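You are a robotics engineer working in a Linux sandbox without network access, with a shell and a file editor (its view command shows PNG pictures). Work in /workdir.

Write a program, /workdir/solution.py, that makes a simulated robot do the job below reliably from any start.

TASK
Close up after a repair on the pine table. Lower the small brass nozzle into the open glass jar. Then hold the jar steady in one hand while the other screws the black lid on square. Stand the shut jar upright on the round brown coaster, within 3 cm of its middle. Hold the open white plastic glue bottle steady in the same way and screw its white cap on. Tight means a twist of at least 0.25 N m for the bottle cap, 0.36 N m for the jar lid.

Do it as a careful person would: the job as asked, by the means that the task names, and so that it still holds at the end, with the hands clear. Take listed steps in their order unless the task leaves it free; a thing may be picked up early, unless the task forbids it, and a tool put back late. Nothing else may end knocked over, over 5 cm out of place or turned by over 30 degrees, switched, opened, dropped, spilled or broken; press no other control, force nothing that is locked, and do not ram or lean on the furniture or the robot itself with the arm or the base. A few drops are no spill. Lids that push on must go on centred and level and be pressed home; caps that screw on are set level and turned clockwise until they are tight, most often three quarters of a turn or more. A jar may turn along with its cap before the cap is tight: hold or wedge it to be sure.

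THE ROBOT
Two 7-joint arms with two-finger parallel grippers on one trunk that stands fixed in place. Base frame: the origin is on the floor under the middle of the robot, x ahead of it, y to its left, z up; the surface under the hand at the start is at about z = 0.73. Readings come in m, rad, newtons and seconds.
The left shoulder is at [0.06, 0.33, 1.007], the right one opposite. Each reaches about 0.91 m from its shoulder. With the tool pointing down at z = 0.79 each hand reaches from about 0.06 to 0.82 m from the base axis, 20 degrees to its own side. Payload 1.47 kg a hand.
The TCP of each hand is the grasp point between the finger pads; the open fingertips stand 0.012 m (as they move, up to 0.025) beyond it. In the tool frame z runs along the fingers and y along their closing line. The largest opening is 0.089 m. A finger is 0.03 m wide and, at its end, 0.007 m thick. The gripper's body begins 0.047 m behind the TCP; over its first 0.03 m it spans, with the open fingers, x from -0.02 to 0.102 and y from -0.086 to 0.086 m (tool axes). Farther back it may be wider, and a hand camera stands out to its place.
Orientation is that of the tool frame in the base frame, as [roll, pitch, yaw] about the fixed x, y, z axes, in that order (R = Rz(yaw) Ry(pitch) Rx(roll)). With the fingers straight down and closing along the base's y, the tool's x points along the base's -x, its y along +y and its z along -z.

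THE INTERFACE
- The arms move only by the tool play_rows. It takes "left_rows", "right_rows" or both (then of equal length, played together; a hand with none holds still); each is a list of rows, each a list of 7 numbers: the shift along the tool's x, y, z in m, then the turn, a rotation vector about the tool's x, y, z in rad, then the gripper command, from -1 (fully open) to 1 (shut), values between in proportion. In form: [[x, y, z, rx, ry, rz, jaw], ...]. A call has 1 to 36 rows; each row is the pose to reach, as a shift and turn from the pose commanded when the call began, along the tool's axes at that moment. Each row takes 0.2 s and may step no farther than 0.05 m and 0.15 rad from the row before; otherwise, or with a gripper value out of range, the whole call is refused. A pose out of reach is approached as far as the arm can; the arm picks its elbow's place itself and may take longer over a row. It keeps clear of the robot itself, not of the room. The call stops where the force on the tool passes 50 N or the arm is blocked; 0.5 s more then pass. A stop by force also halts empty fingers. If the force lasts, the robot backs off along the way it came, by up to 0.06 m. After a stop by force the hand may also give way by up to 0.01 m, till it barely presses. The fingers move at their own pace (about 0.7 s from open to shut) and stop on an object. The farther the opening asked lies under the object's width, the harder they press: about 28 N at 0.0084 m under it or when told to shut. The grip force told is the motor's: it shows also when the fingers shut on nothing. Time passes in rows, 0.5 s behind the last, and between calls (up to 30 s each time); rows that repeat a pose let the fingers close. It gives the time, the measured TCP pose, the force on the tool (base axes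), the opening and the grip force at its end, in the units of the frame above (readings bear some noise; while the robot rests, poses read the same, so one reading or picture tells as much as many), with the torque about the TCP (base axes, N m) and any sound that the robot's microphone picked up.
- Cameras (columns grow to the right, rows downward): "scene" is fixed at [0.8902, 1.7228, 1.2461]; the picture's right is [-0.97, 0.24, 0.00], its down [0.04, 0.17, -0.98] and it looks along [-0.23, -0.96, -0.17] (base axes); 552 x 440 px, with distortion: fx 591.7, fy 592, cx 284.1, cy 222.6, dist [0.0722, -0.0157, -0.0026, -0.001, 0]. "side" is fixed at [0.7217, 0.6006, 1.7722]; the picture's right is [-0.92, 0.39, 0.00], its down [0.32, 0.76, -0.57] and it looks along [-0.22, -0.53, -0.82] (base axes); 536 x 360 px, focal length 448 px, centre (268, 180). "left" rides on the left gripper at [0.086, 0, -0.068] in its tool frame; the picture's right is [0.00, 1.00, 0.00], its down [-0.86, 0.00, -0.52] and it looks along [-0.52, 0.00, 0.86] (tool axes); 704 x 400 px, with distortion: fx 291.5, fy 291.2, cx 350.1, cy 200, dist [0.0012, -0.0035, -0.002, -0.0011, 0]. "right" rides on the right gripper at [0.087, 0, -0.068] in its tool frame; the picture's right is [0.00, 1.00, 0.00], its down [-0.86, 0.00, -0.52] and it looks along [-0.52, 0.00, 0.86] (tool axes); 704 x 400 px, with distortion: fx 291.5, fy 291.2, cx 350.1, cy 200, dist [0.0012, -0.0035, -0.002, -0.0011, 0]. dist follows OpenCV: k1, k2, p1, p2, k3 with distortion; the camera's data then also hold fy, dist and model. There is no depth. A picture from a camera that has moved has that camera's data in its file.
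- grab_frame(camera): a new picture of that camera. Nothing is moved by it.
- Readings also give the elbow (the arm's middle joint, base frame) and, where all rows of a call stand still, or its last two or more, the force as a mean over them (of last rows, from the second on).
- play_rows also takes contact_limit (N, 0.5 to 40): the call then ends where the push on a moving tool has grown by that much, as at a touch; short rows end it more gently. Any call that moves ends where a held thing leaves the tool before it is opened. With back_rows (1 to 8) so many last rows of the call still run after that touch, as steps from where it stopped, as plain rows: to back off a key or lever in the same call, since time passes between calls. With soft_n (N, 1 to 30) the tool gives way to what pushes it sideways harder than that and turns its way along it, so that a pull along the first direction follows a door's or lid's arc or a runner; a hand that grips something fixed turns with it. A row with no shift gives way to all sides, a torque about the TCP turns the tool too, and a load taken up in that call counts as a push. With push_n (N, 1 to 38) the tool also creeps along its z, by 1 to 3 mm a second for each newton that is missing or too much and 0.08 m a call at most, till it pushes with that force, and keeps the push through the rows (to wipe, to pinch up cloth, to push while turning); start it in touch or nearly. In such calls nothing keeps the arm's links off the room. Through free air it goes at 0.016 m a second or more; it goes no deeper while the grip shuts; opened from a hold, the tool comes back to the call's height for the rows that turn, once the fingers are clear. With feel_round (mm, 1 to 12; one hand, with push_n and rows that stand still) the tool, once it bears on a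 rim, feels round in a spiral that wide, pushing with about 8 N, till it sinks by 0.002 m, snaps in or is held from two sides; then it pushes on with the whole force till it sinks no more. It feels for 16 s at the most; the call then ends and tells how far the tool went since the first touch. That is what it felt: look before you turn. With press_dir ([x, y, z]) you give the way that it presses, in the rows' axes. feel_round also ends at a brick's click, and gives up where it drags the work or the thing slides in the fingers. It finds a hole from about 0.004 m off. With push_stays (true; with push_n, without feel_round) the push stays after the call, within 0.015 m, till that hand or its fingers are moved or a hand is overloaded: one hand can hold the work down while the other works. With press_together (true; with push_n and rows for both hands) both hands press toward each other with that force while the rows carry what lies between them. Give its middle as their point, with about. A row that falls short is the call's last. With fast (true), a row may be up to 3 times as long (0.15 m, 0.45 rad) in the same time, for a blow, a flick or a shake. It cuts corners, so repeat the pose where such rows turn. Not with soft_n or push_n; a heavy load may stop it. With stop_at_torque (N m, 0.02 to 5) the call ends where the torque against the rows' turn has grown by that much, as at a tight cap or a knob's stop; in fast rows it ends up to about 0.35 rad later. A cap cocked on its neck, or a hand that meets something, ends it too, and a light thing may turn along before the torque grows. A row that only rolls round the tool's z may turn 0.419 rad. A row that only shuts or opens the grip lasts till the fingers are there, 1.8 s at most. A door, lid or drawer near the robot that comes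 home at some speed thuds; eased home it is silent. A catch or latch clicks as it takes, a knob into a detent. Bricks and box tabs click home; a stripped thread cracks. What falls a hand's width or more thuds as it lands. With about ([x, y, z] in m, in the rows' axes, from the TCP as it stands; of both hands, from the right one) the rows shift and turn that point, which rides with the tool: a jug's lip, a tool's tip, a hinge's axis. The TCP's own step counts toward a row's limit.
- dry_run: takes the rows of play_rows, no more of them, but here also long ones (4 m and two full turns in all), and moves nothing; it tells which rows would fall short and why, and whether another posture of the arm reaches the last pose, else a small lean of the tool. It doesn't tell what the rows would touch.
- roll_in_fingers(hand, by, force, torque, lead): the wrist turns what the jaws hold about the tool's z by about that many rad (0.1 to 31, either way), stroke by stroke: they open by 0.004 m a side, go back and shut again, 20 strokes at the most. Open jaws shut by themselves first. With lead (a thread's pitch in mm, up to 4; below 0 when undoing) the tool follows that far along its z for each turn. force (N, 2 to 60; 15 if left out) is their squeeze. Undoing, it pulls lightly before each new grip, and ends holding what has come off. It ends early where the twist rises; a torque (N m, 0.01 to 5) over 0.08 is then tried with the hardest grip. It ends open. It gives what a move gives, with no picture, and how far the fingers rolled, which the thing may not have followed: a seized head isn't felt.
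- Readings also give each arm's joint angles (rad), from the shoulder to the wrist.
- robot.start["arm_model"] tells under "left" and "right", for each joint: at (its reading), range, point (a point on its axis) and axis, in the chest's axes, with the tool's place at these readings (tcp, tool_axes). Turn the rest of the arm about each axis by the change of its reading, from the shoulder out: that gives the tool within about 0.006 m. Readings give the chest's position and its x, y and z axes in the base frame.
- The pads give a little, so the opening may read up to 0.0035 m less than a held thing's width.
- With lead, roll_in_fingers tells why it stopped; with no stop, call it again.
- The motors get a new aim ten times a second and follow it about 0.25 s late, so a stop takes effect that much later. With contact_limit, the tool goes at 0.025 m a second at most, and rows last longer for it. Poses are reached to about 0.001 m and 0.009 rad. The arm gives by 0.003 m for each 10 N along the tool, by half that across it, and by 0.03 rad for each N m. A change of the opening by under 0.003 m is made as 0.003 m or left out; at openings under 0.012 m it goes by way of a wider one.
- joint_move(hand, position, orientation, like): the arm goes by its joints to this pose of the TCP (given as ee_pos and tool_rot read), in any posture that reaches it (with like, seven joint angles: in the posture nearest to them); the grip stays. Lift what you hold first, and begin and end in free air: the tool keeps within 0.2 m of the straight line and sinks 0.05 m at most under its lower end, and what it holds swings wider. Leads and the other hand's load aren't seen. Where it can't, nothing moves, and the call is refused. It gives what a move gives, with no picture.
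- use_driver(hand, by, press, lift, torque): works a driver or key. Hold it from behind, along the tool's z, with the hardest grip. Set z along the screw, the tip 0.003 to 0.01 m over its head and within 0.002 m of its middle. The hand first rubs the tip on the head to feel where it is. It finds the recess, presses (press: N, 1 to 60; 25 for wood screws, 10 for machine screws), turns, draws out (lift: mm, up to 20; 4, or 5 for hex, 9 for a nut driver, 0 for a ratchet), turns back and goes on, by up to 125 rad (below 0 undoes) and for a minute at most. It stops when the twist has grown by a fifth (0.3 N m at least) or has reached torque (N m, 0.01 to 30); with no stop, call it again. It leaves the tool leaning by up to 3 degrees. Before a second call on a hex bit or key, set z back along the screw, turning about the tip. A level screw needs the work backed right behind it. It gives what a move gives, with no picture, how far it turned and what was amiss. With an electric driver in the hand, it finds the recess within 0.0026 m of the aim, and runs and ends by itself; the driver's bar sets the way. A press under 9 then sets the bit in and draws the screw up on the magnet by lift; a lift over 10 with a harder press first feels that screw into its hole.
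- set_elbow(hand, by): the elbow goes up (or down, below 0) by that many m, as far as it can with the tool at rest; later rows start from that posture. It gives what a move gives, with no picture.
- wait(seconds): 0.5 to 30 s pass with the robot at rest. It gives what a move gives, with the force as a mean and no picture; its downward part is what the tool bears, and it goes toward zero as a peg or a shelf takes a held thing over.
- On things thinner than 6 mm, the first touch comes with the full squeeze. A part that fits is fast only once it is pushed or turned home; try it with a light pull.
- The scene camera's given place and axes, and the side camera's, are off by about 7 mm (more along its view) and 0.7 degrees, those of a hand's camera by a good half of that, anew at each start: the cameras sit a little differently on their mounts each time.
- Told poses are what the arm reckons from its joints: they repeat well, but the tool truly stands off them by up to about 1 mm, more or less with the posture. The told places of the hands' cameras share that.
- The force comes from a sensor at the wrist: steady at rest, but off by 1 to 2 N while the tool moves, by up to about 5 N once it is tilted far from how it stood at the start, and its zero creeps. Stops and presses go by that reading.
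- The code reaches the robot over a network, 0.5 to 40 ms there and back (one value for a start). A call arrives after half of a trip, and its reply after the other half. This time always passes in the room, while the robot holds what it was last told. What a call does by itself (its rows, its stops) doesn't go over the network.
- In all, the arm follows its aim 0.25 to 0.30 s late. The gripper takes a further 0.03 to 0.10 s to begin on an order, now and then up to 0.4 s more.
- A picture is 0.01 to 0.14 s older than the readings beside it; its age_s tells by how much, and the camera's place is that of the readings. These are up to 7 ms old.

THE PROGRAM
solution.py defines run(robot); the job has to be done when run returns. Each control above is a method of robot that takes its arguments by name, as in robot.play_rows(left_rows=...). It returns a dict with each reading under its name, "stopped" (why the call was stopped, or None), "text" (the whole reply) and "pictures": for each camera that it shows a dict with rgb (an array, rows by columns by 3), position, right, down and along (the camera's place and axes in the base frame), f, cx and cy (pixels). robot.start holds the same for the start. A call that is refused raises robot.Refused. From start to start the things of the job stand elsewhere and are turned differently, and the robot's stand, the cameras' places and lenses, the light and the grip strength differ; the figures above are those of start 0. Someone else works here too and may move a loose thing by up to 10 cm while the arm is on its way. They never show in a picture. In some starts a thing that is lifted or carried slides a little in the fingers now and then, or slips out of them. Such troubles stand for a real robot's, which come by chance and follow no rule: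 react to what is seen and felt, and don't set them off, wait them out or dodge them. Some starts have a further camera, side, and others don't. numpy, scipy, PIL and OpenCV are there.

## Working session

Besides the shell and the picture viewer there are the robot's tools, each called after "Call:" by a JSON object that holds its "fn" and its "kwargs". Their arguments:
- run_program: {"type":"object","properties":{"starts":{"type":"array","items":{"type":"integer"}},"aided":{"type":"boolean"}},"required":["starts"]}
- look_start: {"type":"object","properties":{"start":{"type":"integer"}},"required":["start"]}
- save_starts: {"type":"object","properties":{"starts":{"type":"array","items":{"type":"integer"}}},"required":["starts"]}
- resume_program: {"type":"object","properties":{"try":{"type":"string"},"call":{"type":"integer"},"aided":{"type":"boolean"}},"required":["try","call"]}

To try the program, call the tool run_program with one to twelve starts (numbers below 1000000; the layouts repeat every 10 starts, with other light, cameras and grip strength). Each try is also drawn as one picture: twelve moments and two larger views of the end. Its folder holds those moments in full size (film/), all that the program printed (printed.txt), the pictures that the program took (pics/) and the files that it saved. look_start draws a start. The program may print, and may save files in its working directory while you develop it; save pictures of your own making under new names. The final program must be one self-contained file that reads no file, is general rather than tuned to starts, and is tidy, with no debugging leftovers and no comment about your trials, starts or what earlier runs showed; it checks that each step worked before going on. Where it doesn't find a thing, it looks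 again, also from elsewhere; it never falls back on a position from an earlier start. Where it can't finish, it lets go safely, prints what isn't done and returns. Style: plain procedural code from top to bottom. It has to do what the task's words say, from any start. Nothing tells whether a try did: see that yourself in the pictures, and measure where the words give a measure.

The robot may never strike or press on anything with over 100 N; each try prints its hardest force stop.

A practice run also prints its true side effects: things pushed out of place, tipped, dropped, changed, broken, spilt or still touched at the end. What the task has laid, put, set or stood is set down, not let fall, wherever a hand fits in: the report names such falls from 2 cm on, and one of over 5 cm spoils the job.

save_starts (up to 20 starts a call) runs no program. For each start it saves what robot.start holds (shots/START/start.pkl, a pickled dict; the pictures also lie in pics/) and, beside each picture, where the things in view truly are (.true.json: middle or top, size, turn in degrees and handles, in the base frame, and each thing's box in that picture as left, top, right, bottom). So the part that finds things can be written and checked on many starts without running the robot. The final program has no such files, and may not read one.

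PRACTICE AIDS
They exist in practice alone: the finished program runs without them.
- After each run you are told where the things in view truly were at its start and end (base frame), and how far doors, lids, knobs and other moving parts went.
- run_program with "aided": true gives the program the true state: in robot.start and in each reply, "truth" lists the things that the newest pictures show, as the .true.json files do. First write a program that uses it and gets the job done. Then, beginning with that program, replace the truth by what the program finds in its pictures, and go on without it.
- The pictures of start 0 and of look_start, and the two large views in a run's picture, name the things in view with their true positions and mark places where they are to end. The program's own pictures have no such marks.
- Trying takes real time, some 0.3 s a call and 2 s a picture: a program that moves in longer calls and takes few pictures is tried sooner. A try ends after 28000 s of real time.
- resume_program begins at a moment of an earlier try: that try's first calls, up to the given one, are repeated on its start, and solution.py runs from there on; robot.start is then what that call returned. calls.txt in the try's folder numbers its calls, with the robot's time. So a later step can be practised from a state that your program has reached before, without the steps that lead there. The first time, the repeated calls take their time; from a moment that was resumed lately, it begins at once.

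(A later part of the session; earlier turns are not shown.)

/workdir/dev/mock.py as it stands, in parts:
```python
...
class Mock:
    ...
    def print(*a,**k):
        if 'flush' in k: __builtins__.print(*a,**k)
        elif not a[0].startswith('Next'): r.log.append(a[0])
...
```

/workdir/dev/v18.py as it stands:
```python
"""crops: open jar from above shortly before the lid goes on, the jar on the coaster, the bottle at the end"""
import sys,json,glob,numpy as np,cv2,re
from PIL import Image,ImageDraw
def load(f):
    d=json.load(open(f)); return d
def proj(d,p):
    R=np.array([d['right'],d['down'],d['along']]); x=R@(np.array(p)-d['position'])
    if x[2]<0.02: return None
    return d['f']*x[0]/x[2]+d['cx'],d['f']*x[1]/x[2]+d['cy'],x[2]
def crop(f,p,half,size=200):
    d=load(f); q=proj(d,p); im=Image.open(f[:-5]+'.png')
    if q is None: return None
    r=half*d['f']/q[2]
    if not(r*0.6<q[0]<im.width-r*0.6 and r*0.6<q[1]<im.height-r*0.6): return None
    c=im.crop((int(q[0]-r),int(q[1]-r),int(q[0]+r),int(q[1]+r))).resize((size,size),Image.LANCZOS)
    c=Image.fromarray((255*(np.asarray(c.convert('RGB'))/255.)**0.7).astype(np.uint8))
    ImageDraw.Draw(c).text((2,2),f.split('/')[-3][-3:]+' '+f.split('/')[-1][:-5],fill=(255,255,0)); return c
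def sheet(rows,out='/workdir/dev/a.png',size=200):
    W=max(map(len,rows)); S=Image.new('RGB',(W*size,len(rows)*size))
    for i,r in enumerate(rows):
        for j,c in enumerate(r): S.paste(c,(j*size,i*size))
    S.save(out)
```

Call:
{"fn": "run_program", "kwargs": {"starts": [210,211,212,213,214,215,216,217,218,219], "aided": false}}

```text
start 210: the program ran to its end; ended at 575 s after 372 calls; force stops 0; side effects: none; picture: runs/033_start210/film.png
truly, at the start (base frame, m): spray nozzle middle [0.31, -0.048, 0.751], turned -103.0 degrees; jar of fittings middle [0.447, 0.036, 0.779], turned 4.0 degrees; coaster middle [0.877, -0.316, 0.734], turned 12.0 degrees; wood glue bottle middle [0.653, 0.221, 0.799], turned -136.0 degrees; jar lid middle [0.39, 0.159, 0.737], turned -90.0 degrees; bottle cap middle [0.39, 0.359, 0.738], turned -90.0 degrees; laptop z key middle [0.695, 0.088, 0.747], slid to -0.0 (shut 0.0, open 0.002); laptop x key middle [0.695, 0.069, 0.747], slid to -0.0 (shut 0.0, open 0.002)
truly, at the end (base frame, m): spray nozzle middle [0.88, -0.309, 0.763], turned 145.0 degrees; jar of fittings middle [0.879, -0.315, 0.787], turned -89.0 degrees; coaster middle [0.877, -0.316, 0.734], turned 12.0 degrees; wood glue bottle middle [0.653, 0.222, 0.799], turned -135.0 degrees
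truly, parts that move: laptop z key slides from 0 (shut) to 2 (open) mm: -0 at the start, -0 to -0 on the way, -0 at the end; laptop x key slides from 0 (shut) to 2 (open) mm: -0 at the start, -0 to -0 on the way, -0 at the end; laptop a key slides from 0 (shut) to 2 (open) mm: -0 at the start, -0 to -0 on the way, -0 at the end; laptop s key slides from 0 (shut) to 2 (open) mm: -0 at the start, -0 to -0 on the way, -0 at the end; laptop c key slides from 0 (shut) to 2 (open) mm: -0 at the start, -0 to -0 on the way, -0 at the end; laptop q key slides from 0 (shut) to 2 (open) mm: -0 at the start, -0 to -0 on the way, -0 at the end; laptop d key slides from 0 (shut) to 2 (open) mm: -0 at the start, -0 to -0 on the way, -0 at the end; laptop w key slides from 0 (shut) to 2 (open) mm: -0 at the start, -0 to -0 on the way, -0 at the end
Next: lower the nozzle into the jar.
Next: screw the lid on the jar.
Next: stand the jar on the coaster.
Next: screw the cap on the bottle.
Next: screw the cap on the bottle.

start 211: the program ran to its end; ended at 497 s after 317 calls; force stops 0; side effects: none; picture: runs/033_start211/film.png
truly, at the start (base frame, m): spray nozzle middle [0.336, -0.254, 0.751], turned 76.0 degrees; jar of fittings middle [0.402, -0.032, 0.779], turned -110.0 degrees; coaster middle [0.684, -0.351, 0.734], turned -48.0 degrees; wood glue bottle middle [0.592, 0.23, 0.799], turned 42.0 degrees; jar lid middle [0.34, 0.109, 0.737], turned -90.0 degrees; bottle cap middle [0.34, 0.309, 0.738], turned -90.0 degrees
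truly, at the end (base frame, m): spray nozzle middle [0.684, -0.347, 0.763], turned -23.0 degrees; jar of fittings middle [0.686, -0.35, 0.787], turned 158.0 degrees; coaster middle [0.684, -0.351, 0.734], turned -49.0 degrees; wood glue bottle middle [0.593, 0.228, 0.799], turned 41.0 degrees; jar lid middle [0.686, -0.35, 0.832], turned -83.0 degrees; bottle cap middle [0.593, 0.228, 0.864], turned 22.0 degrees
truly, parts that move: laptop z key slides from 0 (shut) to 2 (open) mm: -0 at the start, -0 to -0 on the way, -0 at the end; laptop x key slides from 0 (shut) to 2 (open) mm: -0 at the start, -0 to -0 on the way, -0 at the end; laptop c key slides from 0 (shut) to 2 (open) mm: -0 at the start, -0 to -0 on the way, -0 at the end; laptop a key slides from 0 (shut) to 2 (open) mm: -0 at the start, -0 to -0 on the way, -0 at the end; laptop s key slides from 0 (shut) to 2 (open) mm: -0 at the start, -0 to -0 on the way, -0 at the end; laptop space bar slides from 0 (shut) to 2 (open) mm: -0 at the start, -0 to -0 on the way, -0 at the end; laptop v key slides from 0 (shut) to 2 (open) mm: -0 at the start, -0 to -0 on the way, -0 at the end; laptop d key slides from 0 (shut) to 2 (open) mm: -0 at the start, -0 to -0 on the way, -0 at the end
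Next: lower the nozzle into the jar.
Next: screw the lid on the jar.
Next: stand the jar on the coaster.
Next: screw the cap on the bottle.

start 212: the program ran to its end; ended at 587 s after 371 calls; force stops 0; side effects: none; picture: runs/033_start212/film.png
truly, at the start (base frame, m): spray nozzle middle [0.522, -0.328, 0.751], turned 75.0 degrees; jar of fittings middle [0.35, -0.053, 0.779], turned 160.0 degrees; coaster middle [0.774, -0.378, 0.734], turned -144.0 degrees; wood glue bottle middle [0.414, 0.219, 0.799], turned -18.0 degrees; jar lid middle [0.34, 0.065, 0.737], turned -90.0 degrees; bottle cap middle [0.34, 0.265, 0.738], turned -90.0 degrees; laptop z key middle [0.645, 0.088, 0.747], slid to -0.0 (shut 0.0, open 0.002); laptop x key middle [0.645, 0.069, 0.747], slid to -0.0 (shut 0.0, open 0.002); laptop c key middle [0.645, 0.05, 0.747], slid to -0.0 (shut 0.0, open 0.002); laptop a key middle [0.664, 0.093, 0.747], slid to -0.0 (shut 0.0, open 0.002); laptop space bar middle [0.627, 0.002, 0.747], slid to -0.0 (shut 0.0, open 0.002); laptop v key middle [0.646, 0.031, 0.747], slid to -0.0 (shut 0.0, open 0.002); laptop s key middle [0.664, 0.074, 0.747], slid to -0.0 (shut 0.0, open 0.002); laptop d key middle [0.664, 0.055, 0.747], slid to -0.0 (shut 0.0, open 0.002); laptop b key middle [0.646, 0.012, 0.747], slid to -0.0 (shut 0.0, open 0.002); laptop q key middle [0.683, 0.098, 0.747], slid to -0.0 (shut 0.0, open 0.002)
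truly, at the end (base frame, m): spray nozzle middle [0.772, -0.398, 0.763], turned 113.0 degrees; jar of fittings middle [0.776, -0.382, 0.787], turned 173.0 degrees; coaster middle [0.774, -0.378, 0.734], turned -144.0 degrees; wood glue bottle middle [0.414, 0.219, 0.799], turned -19.0 degrees; bottle cap middle [0.414, 0.219, 0.864], turned -6.0 degrees; jar lid middle [0.776, -0.382, 0.832], turned -10.0 degrees
truly, parts that move: laptop z key slides from 0 (shut) to 2 (open) mm: -0 at the start, -0 to -0 on the way, -0 at the end; laptop x key slides from 0 (shut) to 2 (open) mm: -0 at the start, -0 to -0 on the way, -0 at the end; laptop c key slides from 0 (shut) to 2 (open) mm: -0 at the start, -0 to -0 on the way, -0 at the end; laptop a key slides from 0 (shut) to 2 (open) mm: -0 at the start, -0 to -0 on the way, -0 at the end; laptop space bar slides from 0 (shut) to 2 (open) mm: -0 at the start, -0 to -0 on the way, -0 at the end; laptop v key slides from 0 (shut) to 2 (open) mm: -0 at the start, -0 to -0 on the way, -0 at the end; laptop s key slides from 0 (shut) to 2 (open) mm: -0 at the start, -0 to -0 on the way, -0 at the end; laptop d key slides from 0 (shut) to 2 (open) mm: -0 at the start, -0 to -0 on the way, -0 at the end
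Next: lower the nozzle into the jar.
Next: screw the lid on the jar.
Next: stand the jar on the coaster.
Setback: the jar slipped out of the right hand.
Next: stand the jar on the coaster.
Setback: the jar slipped out of the right hand.
Next: stand the jar on the coaster.
Next: screw the cap on the bottle.

start 213: the program ran to its end; ended at 467 s after 308 calls; force stops 0; side effects: none; picture: runs/033_start213/film.png
truly, at the start (base frame, m): spray nozzle middle [0.479, -0.368, 0.751], turned -122.0 degrees; jar of fittings middle [0.375, -0.143, 0.779], turned -176.0 degrees; coaster middle [0.642, -0.435, 0.734], turned -42.0 degrees; wood glue bottle middle [0.345, 0.22, 0.799], turned 33.0 degrees; bottle cap middle [0.212, 0.15, 0.738], turned -90.0 degrees; laptop z key middle [0.595, 0.038, 0.747], slid to -0.0 (shut 0.0, open 0.002); laptop x key middle [0.595, 0.019, 0.747], slid to -0.0 (shut 0.0, open 0.002); jar lid middle [0.212, -0.05, 0.737], turned -90.0 degrees; laptop c key middle [0.595, 0.0, 0.747], slid to -0.0 (shut 0.0, open 0.002); laptop space bar middle [0.577, -0.047, 0.747], slid to -0.0 (shut 0.0, open 0.002); laptop a key middle [0.614, 0.043, 0.747], slid to -0.0 (shut 0.0, open 0.002); laptop v key middle [0.596, -0.019, 0.747], slid to -0.0 (shut 0.0, open 0.002); laptop s key middle [0.614, 0.024, 0.747], slid to -0.0 (shut 0.0, open 0.002); laptop d key middle [0.614, 0.005, 0.747], slid to -0.0 (shut 0.0, open 0.002); laptop b key middle [0.596, -0.038, 0.747], slid to -0.0 (shut 0.0, open 0.002); laptop enter key middle [0.617, -0.159, 0.747], slid to -0.0 (shut 0.0, open 0.002)
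truly, at the end (base frame, m): jar of fittings middle [0.641, -0.434, 0.787], turned -154.0 degrees; coaster middle [0.642, -0.435, 0.734], turned -42.0 degrees; wood glue bottle middle [0.347, 0.22, 0.799], turned 34.0 degrees; bottle cap middle [0.347, 0.22, 0.864], turned 11.0 degrees; jar lid middle [0.641, -0.434, 0.832], turned -30.0 degrees
truly, parts that move: laptop z key slides from 0 (shut) to 2 (open) mm: -0 at the start, -0 to -0 on the way, -0 at the end; laptop x key slides from 0 (shut) to 2 (open) mm: -0 at the start, -0 to -0 on the way, -0 at the end; laptop c key slides from 0 (shut) to 2 (open) mm: -0 at the start, -0 to -0 on the way, -0 at the end; laptop space bar slides from 0 (shut) to 2 (open) mm: -0 at the start, -0 to -0 on the way, -0 at the end; laptop a key slides from 0 (shut) to 2 (open) mm: -0 at the start, -0 to -0 on the way, -0 at the end; laptop v key slides from 0 (shut) to 2 (open) mm: -0 at the start, -0 to -0 on the way, -0 at the end; laptop s key slides from 0 (shut) to 2 (open) mm: -0 at the start, -0 to -0 on the way, -0 at the end; laptop d key slides from 0 (shut) to 2 (open) mm: -0 at the start, -0 to -0 on the way, -0 at the end
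Next: lower the nozzle into the jar.
Next: screw the lid on the jar.
Next: stand the jar on the coaster.
Next: screw the cap on the bottle.

start 214: the program ran to its end; ended at 534 s after 325 calls; force stops 0; side effects: none; picture: runs/033_start214/film.png
truly, at the start (base frame, m): spray nozzle middle [0.265, -0.21, 0.751], turned 150.0 degrees; jar of fittings middle [0.439, -0.212, 0.779], turned 108.0 degrees; coaster middle [0.82, -0.385, 0.734], turned 165.0 degrees; wood glue bottle middle [0.268, 0.131, 0.799], turned -12.0 degrees; laptop space bar middle [0.627, 0.002, 0.747], slid to -0.0 (shut 0.0, open 0.002); jar lid middle [0.305, 0.0, 0.737], turned -90.0 degrees; laptop v key middle [0.646, 0.031, 0.747], slid to -0.0 (shut 0.0, open 0.002); laptop c key middle [0.645, 0.05, 0.747], slid to -0.0 (shut 0.0, open 0.002); laptop b key middle [0.646, 0.012, 0.747], slid to -0.0 (shut 0.0, open 0.002); laptop x key middle [0.645, 0.069, 0.747], slid to -0.0 (shut 0.0, open 0.002); laptop n key middle [0.646, -0.007, 0.747], slid to -0.0 (shut 0.0, open 0.002); laptop z key middle [0.645, 0.088, 0.747], slid to -0.0 (shut 0.0, open 0.002); laptop m key middle [0.647, -0.026, 0.747], slid to -0.0 (shut 0.0, open 0.002); laptop comma key middle [0.647, -0.045, 0.747], slid to -0.0 (shut 0.0, open 0.002); laptop f key middle [0.665, 0.036, 0.747], slid to -0.0 (shut 0.0, open 0.002); laptop g key middle [0.665, 0.017, 0.747], slid to -0.0 (shut 0.0, open 0.002)
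truly, at the end (base frame, m): spray nozzle middle [0.814, -0.389, 0.763], turned -167.0 degrees; jar of fittings middle [0.819, -0.386, 0.787], turned 167.0 degrees; coaster middle [0.82, -0.385, 0.734], turned 165.0 degrees; wood glue bottle middle [0.269, 0.131, 0.799], turned -12.0 degrees; bottle cap middle [0.269, 0.131, 0.864], turned -109.0 degrees
truly, parts that move: laptop space bar slides from 0 (shut) to 2 (open) mm: -0 at the start, -0 to -0 on the way, -0 at the end; laptop v key slides from 0 (shut) to 2 (open) mm: -0 at the start, -0 to -0 on the way, -0 at the end; laptop c key slides from 0 (shut) to 2 (open) mm: -0 at the start, -0 to -0 on the way, -0 at the end; laptop b key slides from 0 (shut) to 2 (open) mm: -0 at the start, -0 to -0 on the way, -0 at the end; laptop x key slides from 0 (shut) to 2 (open) mm: -0 at the start, -0 to -0 on the way, -0 at the end; laptop n key slides from 0 (shut) to 2 (open) mm: -0 at the start, -0 to -0 on the way, -0 at the end; laptop z key slides from 0 (shut) to 2 (open) mm: -0 at the start, -0 to -0 on the way, -0 at the end; laptop m key slides from 0 (shut) to 2 (open) mm: -0 at the start, -0 to -0 on the way, -0 at the end
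Next: lower the nozzle into the jar.
Next: screw the lid on the jar.
Next: stand the jar on the coaster.
Next: screw the cap on the bottle.

start 215: the program ran to its end; ended at 529 s after 328 calls; force stops 0; side effects: none; picture: runs/033_start215/film.png
truly, at the start (base frame, m): spray nozzle middle [0.381, -0.231, 0.751], turned -125.0 degrees; jar of fittings middle [0.373, -0.065, 0.779], turned 120.0 degrees; coaster middle [0.691, -0.341, 0.734], turned 9.0 degrees; wood glue bottle middle [0.395, 0.233, 0.799], turned 119.0 degrees; jar lid middle [0.29, 0.149, 0.737], turned -90.0 degrees; bottle cap middle [0.29, 0.349, 0.738], turned -90.0 degrees; laptop slash key middle [0.598, -0.083, 0.747], slid to -0.0 (shut 0.0, open 0.002); laptop stop key middle [0.597, -0.064, 0.747], slid to -0.0 (shut 0.0, open 0.002); laptop enter key middle [0.617, -0.109, 0.747], slid to -0.0 (shut 0.0, open 0.002); laptop comma key middle [0.597, -0.045, 0.747], slid to -0.0 (shut 0.0, open 0.002)
truly, at the end (base frame, m): spray nozzle middle [0.693, -0.347, 0.763], turned -114.0 degrees; jar of fittings middle [0.702, -0.337, 0.787], turned 135.0 degrees; coaster middle [0.691, -0.341, 0.734], turned 9.0 degrees; wood glue bottle middle [0.396, 0.234, 0.799], turned 117.0 degrees; bottle cap middle [0.396, 0.234, 0.864], turned -5.0 degrees
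truly, parts that move: laptop slash key slides from 0 (shut) to 2 (open) mm: -0 at the start, -0 to -0 on the way, -0 at the end; laptop stop key slides from 0 (shut) to 2 (open) mm: -0 at the start, -0 to -0 on the way, -0 at the end; laptop enter key slides from 0 (shut) to 2 (open) mm: -0 at the start, -0 to -0 on the way, -0 at the end; laptop comma key slides from 0 (shut) to 2 (open) mm: -0 at the start, -0 to -0 on the way, -0 at the end; laptop z key slides from 0 (shut) to 2 (open) mm: -0 at the start, -0 to -0 on the way, -0 at the end; laptop x key slides from 0 (shut) to 2 (open) mm: -0 at the start, -0 to -0 on the way, -0 at the end; laptop a key slides from 0 (shut) to 2 (open) mm: -0 at the start, -0 to -0 on the way, -0 at the end; laptop c key slides from 0 (shut) to 2 (open) mm: -0 at the start, -0 to -0 on the way, -0 at the end
Next: lower the nozzle into the jar.
Next: screw the lid on the jar.
Next: stand the jar on the coaster.
Next: screw the cap on the bottle.

start 216: the program ran to its end; ended at 508 s after 326 calls; force stops 0; side effects: none; picture: runs/033_start216/film.png
truly, at the start (base frame, m): spray nozzle middle [0.328, 0.042, 0.751], turned 119.0 degrees; jar of fittings middle [0.436, -0.122, 0.779], turned -67.0 degrees; coaster middle [0.753, -0.354, 0.734], turned 88.0 degrees; wood glue bottle middle [0.415, 0.183, 0.799], turned -25.0 degrees; laptop slash key middle [0.648, -0.083, 0.747], slid to -0.0 (shut 0.0, open 0.002); laptop stop key middle [0.647, -0.064, 0.747], slid to -0.0 (shut 0.0, open 0.002); laptop comma key middle [0.647, -0.045, 0.747], slid to -0.0 (shut 0.0, open 0.002); laptop enter key middle [0.667, -0.109, 0.747], slid to -0.0 (shut 0.0, open 0.002); jar lid middle [0.34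, 0.153, 0.737], turned -90.0 degrees; laptop semicolon key middle [0.667, -0.078, 0.747], slid to -0.0 (shut 0.0, open 0.002); laptop space bar middle [0.627, 0.003, 0.747], slid to -0.0 (shut 0.0, open 0.002); laptop m key middle [0.647, -0.026, 0.747], slid to -0.0 (shut 0.0, open 0.002); laptop l key middle [0.666, -0.059, 0.747], slid to -0.0 (shut 0.0, open 0.002); laptop n key middle [0.646, -0.007, 0.747], slid to -0.0 (shut 0.0, open 0.002); laptop k key middle [0.666, -0.04, 0.747], slid to -0.0 (shut 0.0, open 0.002); laptop middle [0.655, -0.037, 0.738], turned -89.0 degrees
truly, at the end (base frame, m): spray nozzle middle [0.74, -0.339, 0.763], turned 83.0 degrees; jar of fittings middle [0.753, -0.352, 0.787], turned -128.0 degrees; coaster middle [0.753, -0.354, 0.734], turned 88.0 degrees; wood glue bottle middle [0.416, 0.184, 0.799], turned -27.0 degrees; bottle cap middle [0.416, 0.184, 0.864], turned -5.0 degrees
truly, parts that move: laptop slash key slides from 0 (shut) to 2 (open) mm: -0 at the start, -0 to -0 on the way, -0 at the end; laptop stop key slides from 0 (shut) to 2 (open) mm: -0 at the start, -0 to -0 on the way, -0 at the end; laptop comma key slides from 0 (shut) to 2 (open) mm: -0 at the start, -0 to -0 on the way, -0 at the end; laptop enter key slides from 0 (shut) to 2 (open) mm: -0 at the start, -0 to -0 on the way, -0 at the end; laptop semicolon key slides from 0 (shut) to 2 (open) mm: -0 at the start, -0 to -0 on the way, -0 at the end; laptop space bar slides from 0 (shut) to 2 (open) mm: -0 at the start, -0 to -0 on the way, -0 at the end; laptop m key slides from 0 (shut) to 2 (open) mm: -0 at the start, -0 to -0 on the way, -0 at the end; laptop l key slides from 0 (shut) to 2 (open) mm: -0 at the start, -0 to -0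 on the way, -0 at the end
Next: lower the nozzle into the jar.
Next: screw the lid on the jar.
Next: stand the jar on the coaster.
Next: screw the cap on the bottle.

start 217: the program ran to its end; ended at 537 s after 320 calls; force stops 0; side effects: none; picture: runs/033_start217/film.png
truly, at the start (base frame, m): spray nozzle middle [0.364, -0.121, 0.751], turned -97.0 degrees; jar of fittings middle [0.419, -0.228, 0.779], turned -17.0 degrees; coaster middle [0.875, -0.418, 0.734], turned -88.0 degrees; wood glue bottle middle [0.483, 0.278, 0.799], turned -30.0 degrees; jar lid middle [0.39, 0.08, 0.737], turned -90.0 degrees; bottle cap middle [0.39, 0.28, 0.738], turned -90.0 degrees
truly, at the end (base frame, m): spray nozzle middle [0.857, -0.424, 0.763], turned -45.0 degrees; jar of fittings middle [0.873, -0.422, 0.787], turned 59.0 degrees; coaster middle [0.875, -0.418, 0.734], turned -88.0 degrees; wood glue bottle middle [0.482, 0.278, 0.799], turned -30.0 degrees; bottle cap middle [0.482, 0.278, 0.864], turned 11.0 degrees
truly, parts that move: laptop z key slides from 0 (shut) to 2 (open) mm: -0 at the start, -0 to -0 on the way, -0 at the end; laptop x key slides from 0 (shut) to 2 (open) mm: -0 at the start, -0 to -0 on the way, -0 at the end; laptop a key slides from 0 (shut) to 2 (open) mm: -0 at the start, -0 to -0 on the way, -0 at the end; laptop c key slides from 0 (shut) to 2 (open) mm: -0 at the start, -0 to -0 on the way, -0 at the end; laptop s key slides from 0 (shut) to 2 (open) mm: -0 at the start, -0 to -0 on the way, -0 at the end; laptop q key slides from 0 (shut) to 2 (open) mm: -0 at the start, -0 to -0 on the way, -0 at the end; laptop d key slides from 0 (shut) to 2 (open) mm: -0 at the start, -0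 to -0 on the way, -0 at the end; laptop v key slides from 0 (shut) to 2 (open) mm: -0 at the start, -0 to -0 on the way, -0 at the end
Next: lower the nozzle into the jar.
Next: screw the lid on the jar.
Next: stand the jar on the coaster.
Next: screw the cap on the bottle.

start 218: the program ran to its end; ended at 527 s after 322 calls; force stops 0; side effects: none; picture: runs/033_start218/film.png
truly, at the start (base frame, m): spray nozzle middle [0.423, -0.016, 0.751], turned 171.0 degrees; jar of fittings middle [0.462, -0.211, 0.779], turned -42.0 degrees; coaster middle [0.824, -0.292, 0.734], turned -83.0 degrees; wood glue bottle middle [0.271, 0.102, 0.799], turned -138.0 degrees; bottle cap middle [0.311, 0.2, 0.738], turned -90.0 degrees; jar lid middle [0.311, 0.0, 0.737], turned -90.0 degrees; laptop enter key middle [0.667, -0.109, 0.747], slid to -0.0 (shut 0.0, open 0.002); laptop slash key middle [0.648, -0.083, 0.747], slid to -0.0 (shut 0.0, open 0.002); laptop power button middle [0.728, -0.198, 0.747], slid to -0.0 (shut 0.0, open 0.002); laptop stop key middle [0.647, -0.064, 0.747], slid to -0.0 (shut 0.0, open 0.002); laptop semicolon key middle [0.667, -0.078, 0.747], slid to -0.0 (shut 0.0, open 0.002)
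truly, at the end (base frame, m): spray nozzle middle [0.82, -0.291, 0.763], turned 78.0 degrees; jar of fittings middle [0.82, -0.292, 0.787], turned -102.0 degrees; coaster middle [0.824, -0.292, 0.734], turned -83.0 degrees; wood glue bottle middle [0.271, 0.102, 0.799], turned -139.0 degrees; bottle cap middle [0.271, 0.102, 0.864], turned -19.0 degrees
truly, parts that move: laptop enter key slides from 0 (shut) to 2 (open) mm: -0 at the start, -0 to -0 on the way, -0 at the end; laptop slash key slides from 0 (shut) to 2 (open) mm: -0 at the start, -0 to -0 on the way, -0 at the end; laptop power button slides from 0 (shut) to 2 (open) mm: -0 at the start, -0 to -0 on the way, -0 at the end; laptop stop key slides from 0 (shut) to 2 (open) mm: -0 at the start, -0 to -0 on the way, -0 at the end; laptop semicolon key slides from 0 (shut) to 2 (open) mm: -0 at the start, -0 to -0 on the way, -0 at the end; laptop z key slides from 0 (shut) to 2 (open) mm: -0 at the start, -0 to -0 on the way, -0 at the end; laptop x key slides from 0 (shut) to 2 (open) mm: -0 at the start, -0 to -0 on the way, -0 at the end; laptop a key slides from 0 (shut) to 2 (open) mm: -0 at the start, -0 to -0 on the way, -0 at the end
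Next: lower the nozzle into the jar.
Next: screw the lid on the jar.
Next: stand the jar on the coaster.
Next: screw the cap on the bottle.

start 219: the program ran to its end; ended at 565 s after 376 calls; force stops 0; side effects: none; picture: runs/033_start219/film.png
truly, at the start (base frame, m): spray nozzle middle [0.61, -0.467, 0.751], turned 71.0 degrees; jar of fittings middle [0.333, -0.272, 0.779], turned -16.0 degrees; coaster middle [0.873, -0.451, 0.734], turned 136.0 degrees; wood glue bottle middle [0.51, 0.232, 0.799], turned -128.0 degrees; bottle cap middle [0.39, 0.089, 0.738], turned -90.0 degrees; laptop z key middle [0.695, 0.038, 0.747], slid to -0.0 (shut 0.0, open 0.002); laptop x key middle [0.695, 0.019, 0.747], slid to -0.0 (shut 0.0, open 0.002); laptop c key middle [0.695, 0.0, 0.747], slid to -0.0 (shut 0.0, open 0.002); laptop a key middle [0.714, 0.043, 0.747], slid to -0.0 (shut 0.0, open 0.002); laptop v key middle [0.696, -0.019, 0.747], slid to -0.0 (shut 0.0, open 0.002); laptop s key middle [0.714, 0.024, 0.747], slid to -0.0 (shut 0.0, open 0.002); laptop space bar middle [0.677, -0.047, 0.747], slid to -0.0 (shut 0.0, open 0.002); laptop d key middle [0.714, 0.005, 0.747], slid to -0.0 (shut 0.0, open 0.002); laptop b key middle [0.696, -0.038, 0.747], slid to -0.0 (shut 0.0, open 0.002); laptop q key middle [0.733, 0.049, 0.747], slid to -0.0 (shut 0.0, open 0.002); laptop f key middle [0.715, -0.014, 0.747], slid to -0.0 (shut 0.0, open 0.002)
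truly, at the end (base frame, m): spray nozzle middle [0.859, -0.443, 0.763], turned 175.0 degrees; jar of fittings middle [0.871, -0.445, 0.787], turned 75.0 degrees; coaster middle [0.873, -0.451, 0.734], turned 136.0 degrees; wood glue bottle middle [0.51, 0.233, 0.799], turned -128.0 degrees; bottle cap middle [0.51, 0.233, 0.864], turned 56.0 degrees
truly, parts that move: laptop z key slides from 0 (shut) to 2 (open) mm: -0 at the start, -0 to -0 on the way, -0 at the end; laptop x key slides from 0 (shut) to 2 (open) mm: -0 at the start, -0 to -0 on the way, -0 at the end; laptop c key slides from 0 (shut) to 2 (open) mm: -0 at the start, -0 to -0 on the way, -0 at the end; laptop a key slides from 0 (shut) to 2 (open) mm: -0 at the start, -0 to -0 on the way, -0 at the end; laptop v key slides from 0 (shut) to 2 (open) mm: -0 at the start, -0 to -0 on the way, -0 at the end; laptop s key slides from 0 (shut) to 2 (open) mm: -0 at the start, -0 to -0 on the way, -0 at the end; laptop space bar slides from 0 (shut) to 2 (open) mm: -0 at the start, -0 to -0 on the way, -0 at the end; laptop d key slides from 0 (shut) to 2 (open) mm: -0 at the start, -0 to -0 on the way, -0 at the end
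Next: lower the nozzle into the jar.
Next: screw the lid on the jar.
Next: stand the jar on the coaster.
Next: screw the cap on the bottle.
```

```bash
cd /workdir && cmp solution.py dev/solution_032.py && cmp solution.py runs/033_start210/solution.py && echo same; cat > /tmp/c.py <<'EOF'
import sys; sys.path.insert(0,'/workdir/dev')
from v18 import *
J={210:((.447,.036),(.879,-.315),(.653,.222)),211:((.402,-.032),(.686,-.35),(.593,.228)),212:((.35,-.053),(.776,-.382),(.414,.219)),213:((.375,-.143),(.641,-.434),(.347,.22)),
214:((.439,-.212),(.819,-.386),(.269,.131)),215:((.373,-.065),(.702,-.337),(.396,.234)),216:((.436,-.122),(.753,-.352),(.416,.184)),
217:((.419,-.228),(.873,-.422),(.482,.278)),218:((.462,-.211),(.82,-.292),(.271,.102)),219:((.333,-.272),(.871,-.445),(.51,.233))}
cols=[]
for s,(j0,j1,b) in J.items():
    F=sorted(glob.glob(f'/workdir/runs/033_start{s}/pics/*.json')); F=[f for f in F if 'left' in f or 'right' in f]
    over=[f for f in F if int(f.split('/')[-1][:3])<80 and np.hypot(*(np.array(load(f)['position'][:2])-j0))<0.095 and load(f)['position'][2]<0.975]
    col=[crop(over[-1],(*j0,.835),.06,150)]
    col+=[c for c in (crop(f,(*j1,.79),.09,150) for f in F[-3:]) if c][-1:]
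    col+=[c for c in (crop(f,(*b,.82),.09,150) for f in F[-3:]) if c][:1]
    cols.append(col)
    print(s,'jar off the coaster middle, mm:',round(1000*np.hypot(*(np.array(j1)-{0:(.877,-.316),1:(.684,-.351),2:(.774,-.378),3:(.642,-.435),4:(.82,-.385),5:(.691,-.341),6:(.753,-.354),7:(.875,-.418),8:(.824,-.292),9:(.873,-.451)}[s%10]))))
sheet([cols[i]+cols[i+5] for i in range(5)],size=150)
EOF
python /tmp/c.py
```

```text
same
210 jar off the coaster middle, mm: 2
211 jar off the coaster middle, mm: 2
212 jar off the coaster middle, mm: 4
213 jar off the coaster middle, mm: 1
214 jar off the coaster middle, mm: 1
215 jar off the coaster middle, mm: 12
216 jar off the coaster middle, mm: 2
217 jar off the coaster middle, mm: 4
218 jar off the coaster middle, mm: 4
219 jar off the coaster middle, mm: 6
```

View /workdir/dev/a.png

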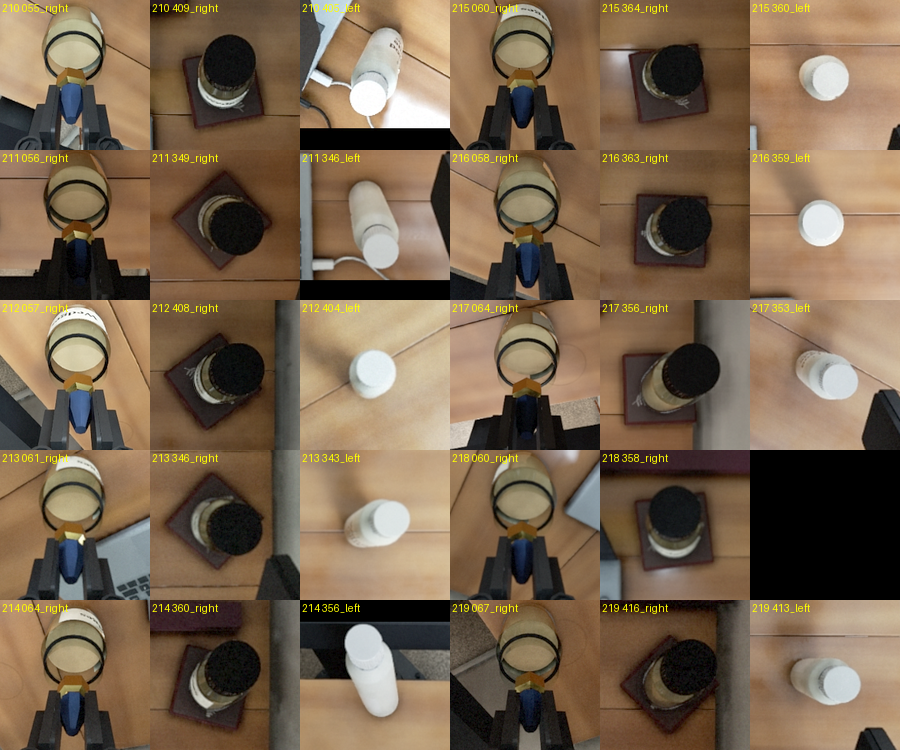

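View /workdir/runs/033_start210/film.png

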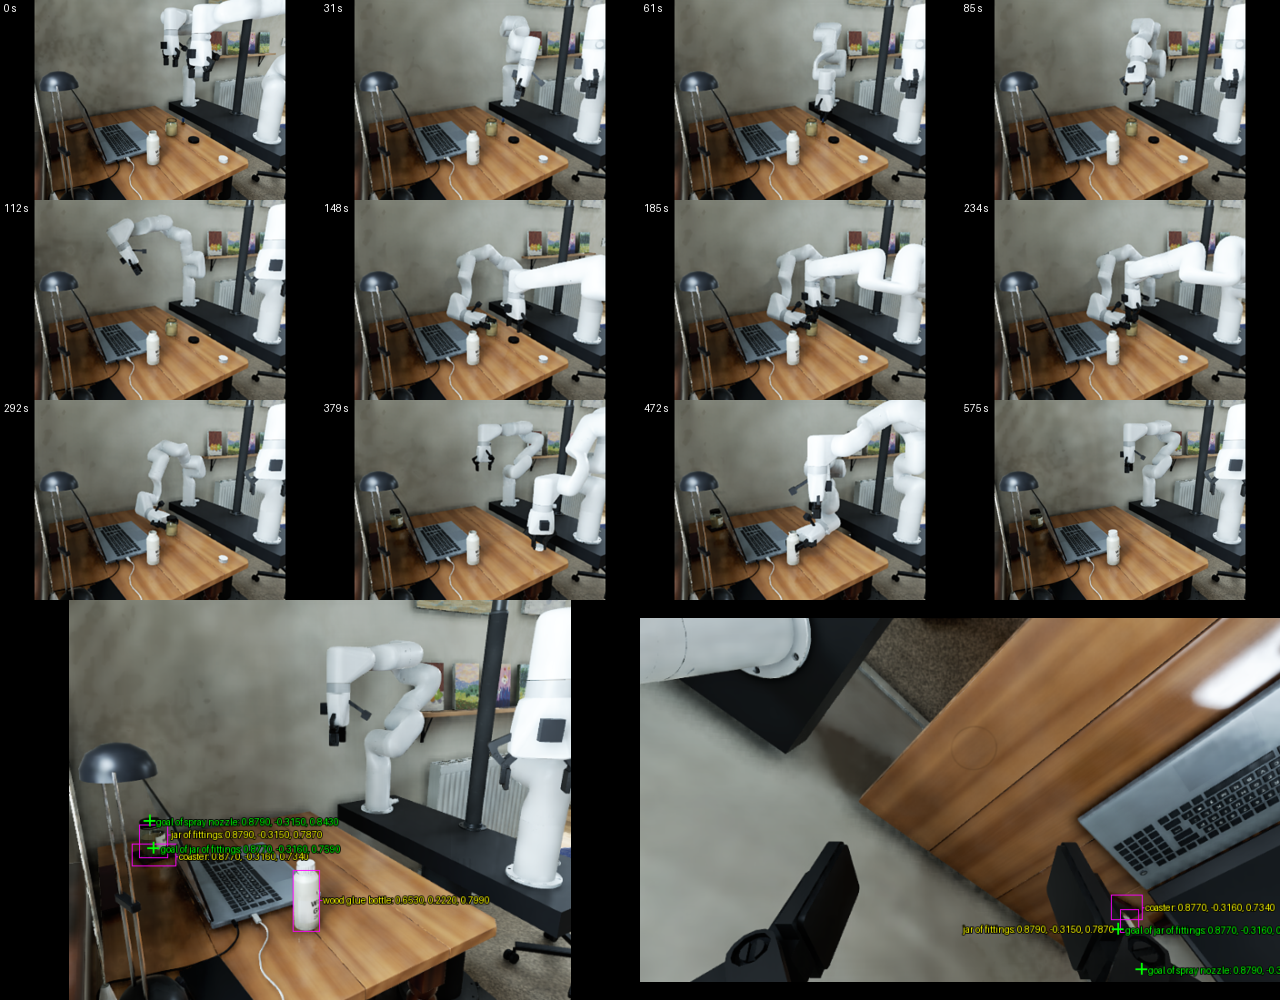

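View /workdir/runs/033_start213/film.png

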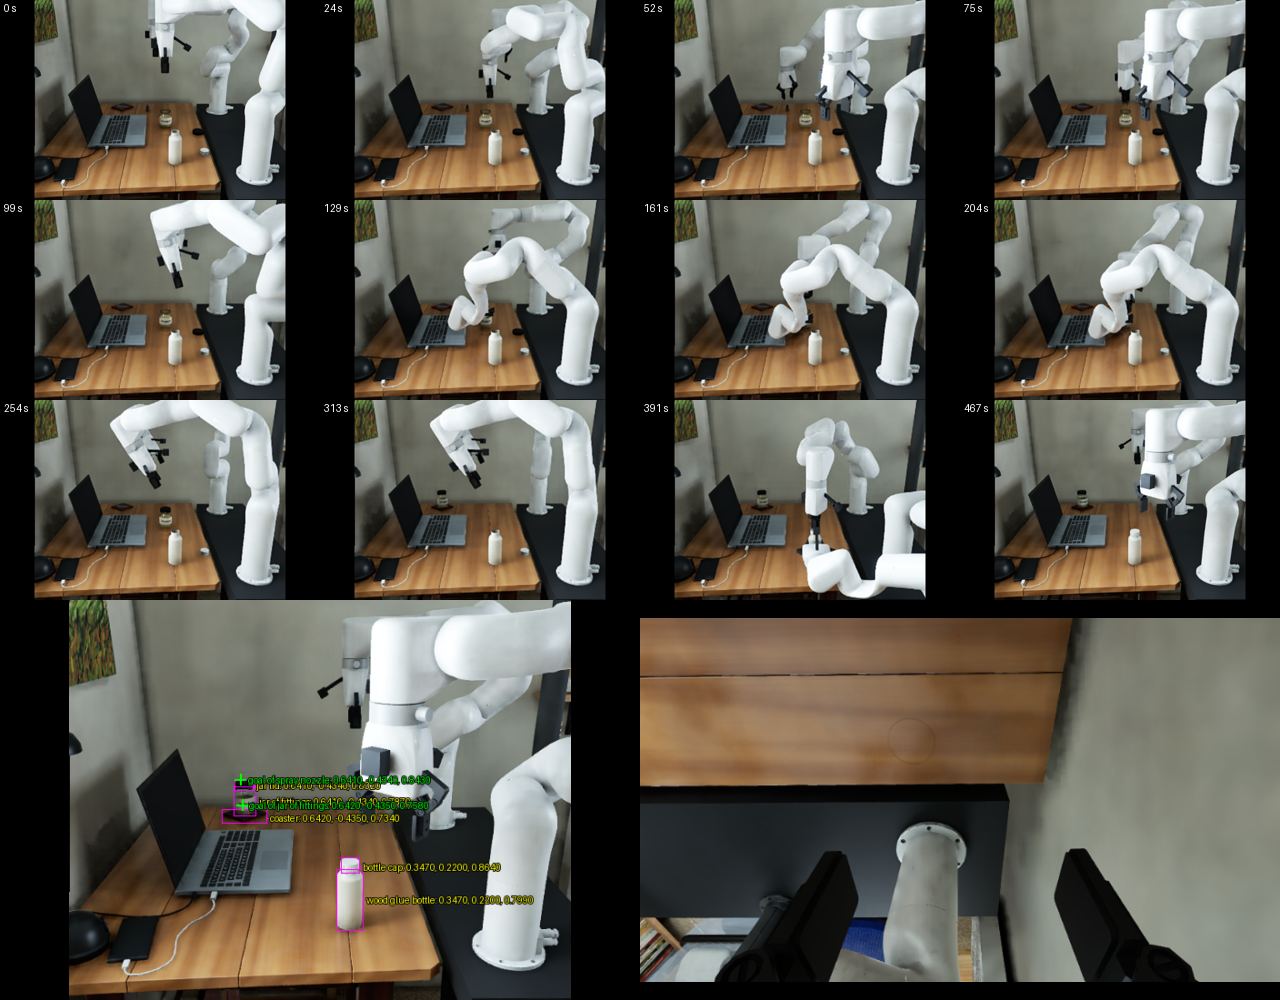

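```bash
cd /workdir && cmp solution.py runs/033_start219/solution.py && echo "identical to the tried file"; grep -n "open(\|pickle\|truth\|aided\|TODO\|debug\|trial" solution.py; grep -n "print(" solution.py; grep -n "#" solution.py | grep -v "# ----"; awk 'length>120' solution.py | wc -l
```

```text
identical to the tried file
463:        print(f"Setback: {setback}.")
1638:        print(f"Next: {words}.")
1666:        print(f"Not done: {words}.")
23:# The outline of each thing as upright cylinders: (radius, top above its foot).
36:# For things that have fallen over: what they are upright, how far they are tipped, and how high their middle is
37:# when they stand and when they lie.
40:# How wide each thing is where it is gripped, and how high the fingertips stay when it is taken from above.
43:# For each vessel: its closure, the heights of its rim, of its thread's start and of the hands that may hold it,
44:# and the twist at which it is tight (N m).
50:# The right arm at zero joint angles as capsules, from its shoulder: (link, one end, other end, radius).
75:# One half of the gripper's body, its camera and its side box as balls in the tool frame: (x, y, z, radius).
631:DOUBT = 0.3  # a score counts this share of unseen edges against a find
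674:# The turns that are tried first for things that are not round.
861:# Places from the table's middle to look down on, with the hand and the heading that suit them.
1316:NOZZLE_DEPTH = 0.006  # with the nozzle between them, only the fingers' thin ends fit into the jar's mouth
1317:# Grips on a lying nozzle's base: the hand's heading and lean, how far behind the nozzle's middle it grips,
1318:# and how far it then tips the nozzle (degrees).
1384:LEAST_TURN = 2.4  # a closure that binds before it has turned this far sits cocked
1627:        cell.done.add("nozzle")  # it left the fingers over the jar's mouth and is nowhere on the table
1634:            if vessel.closure in missing:  # it may sit on its vessel, which a touch will tell
0
```

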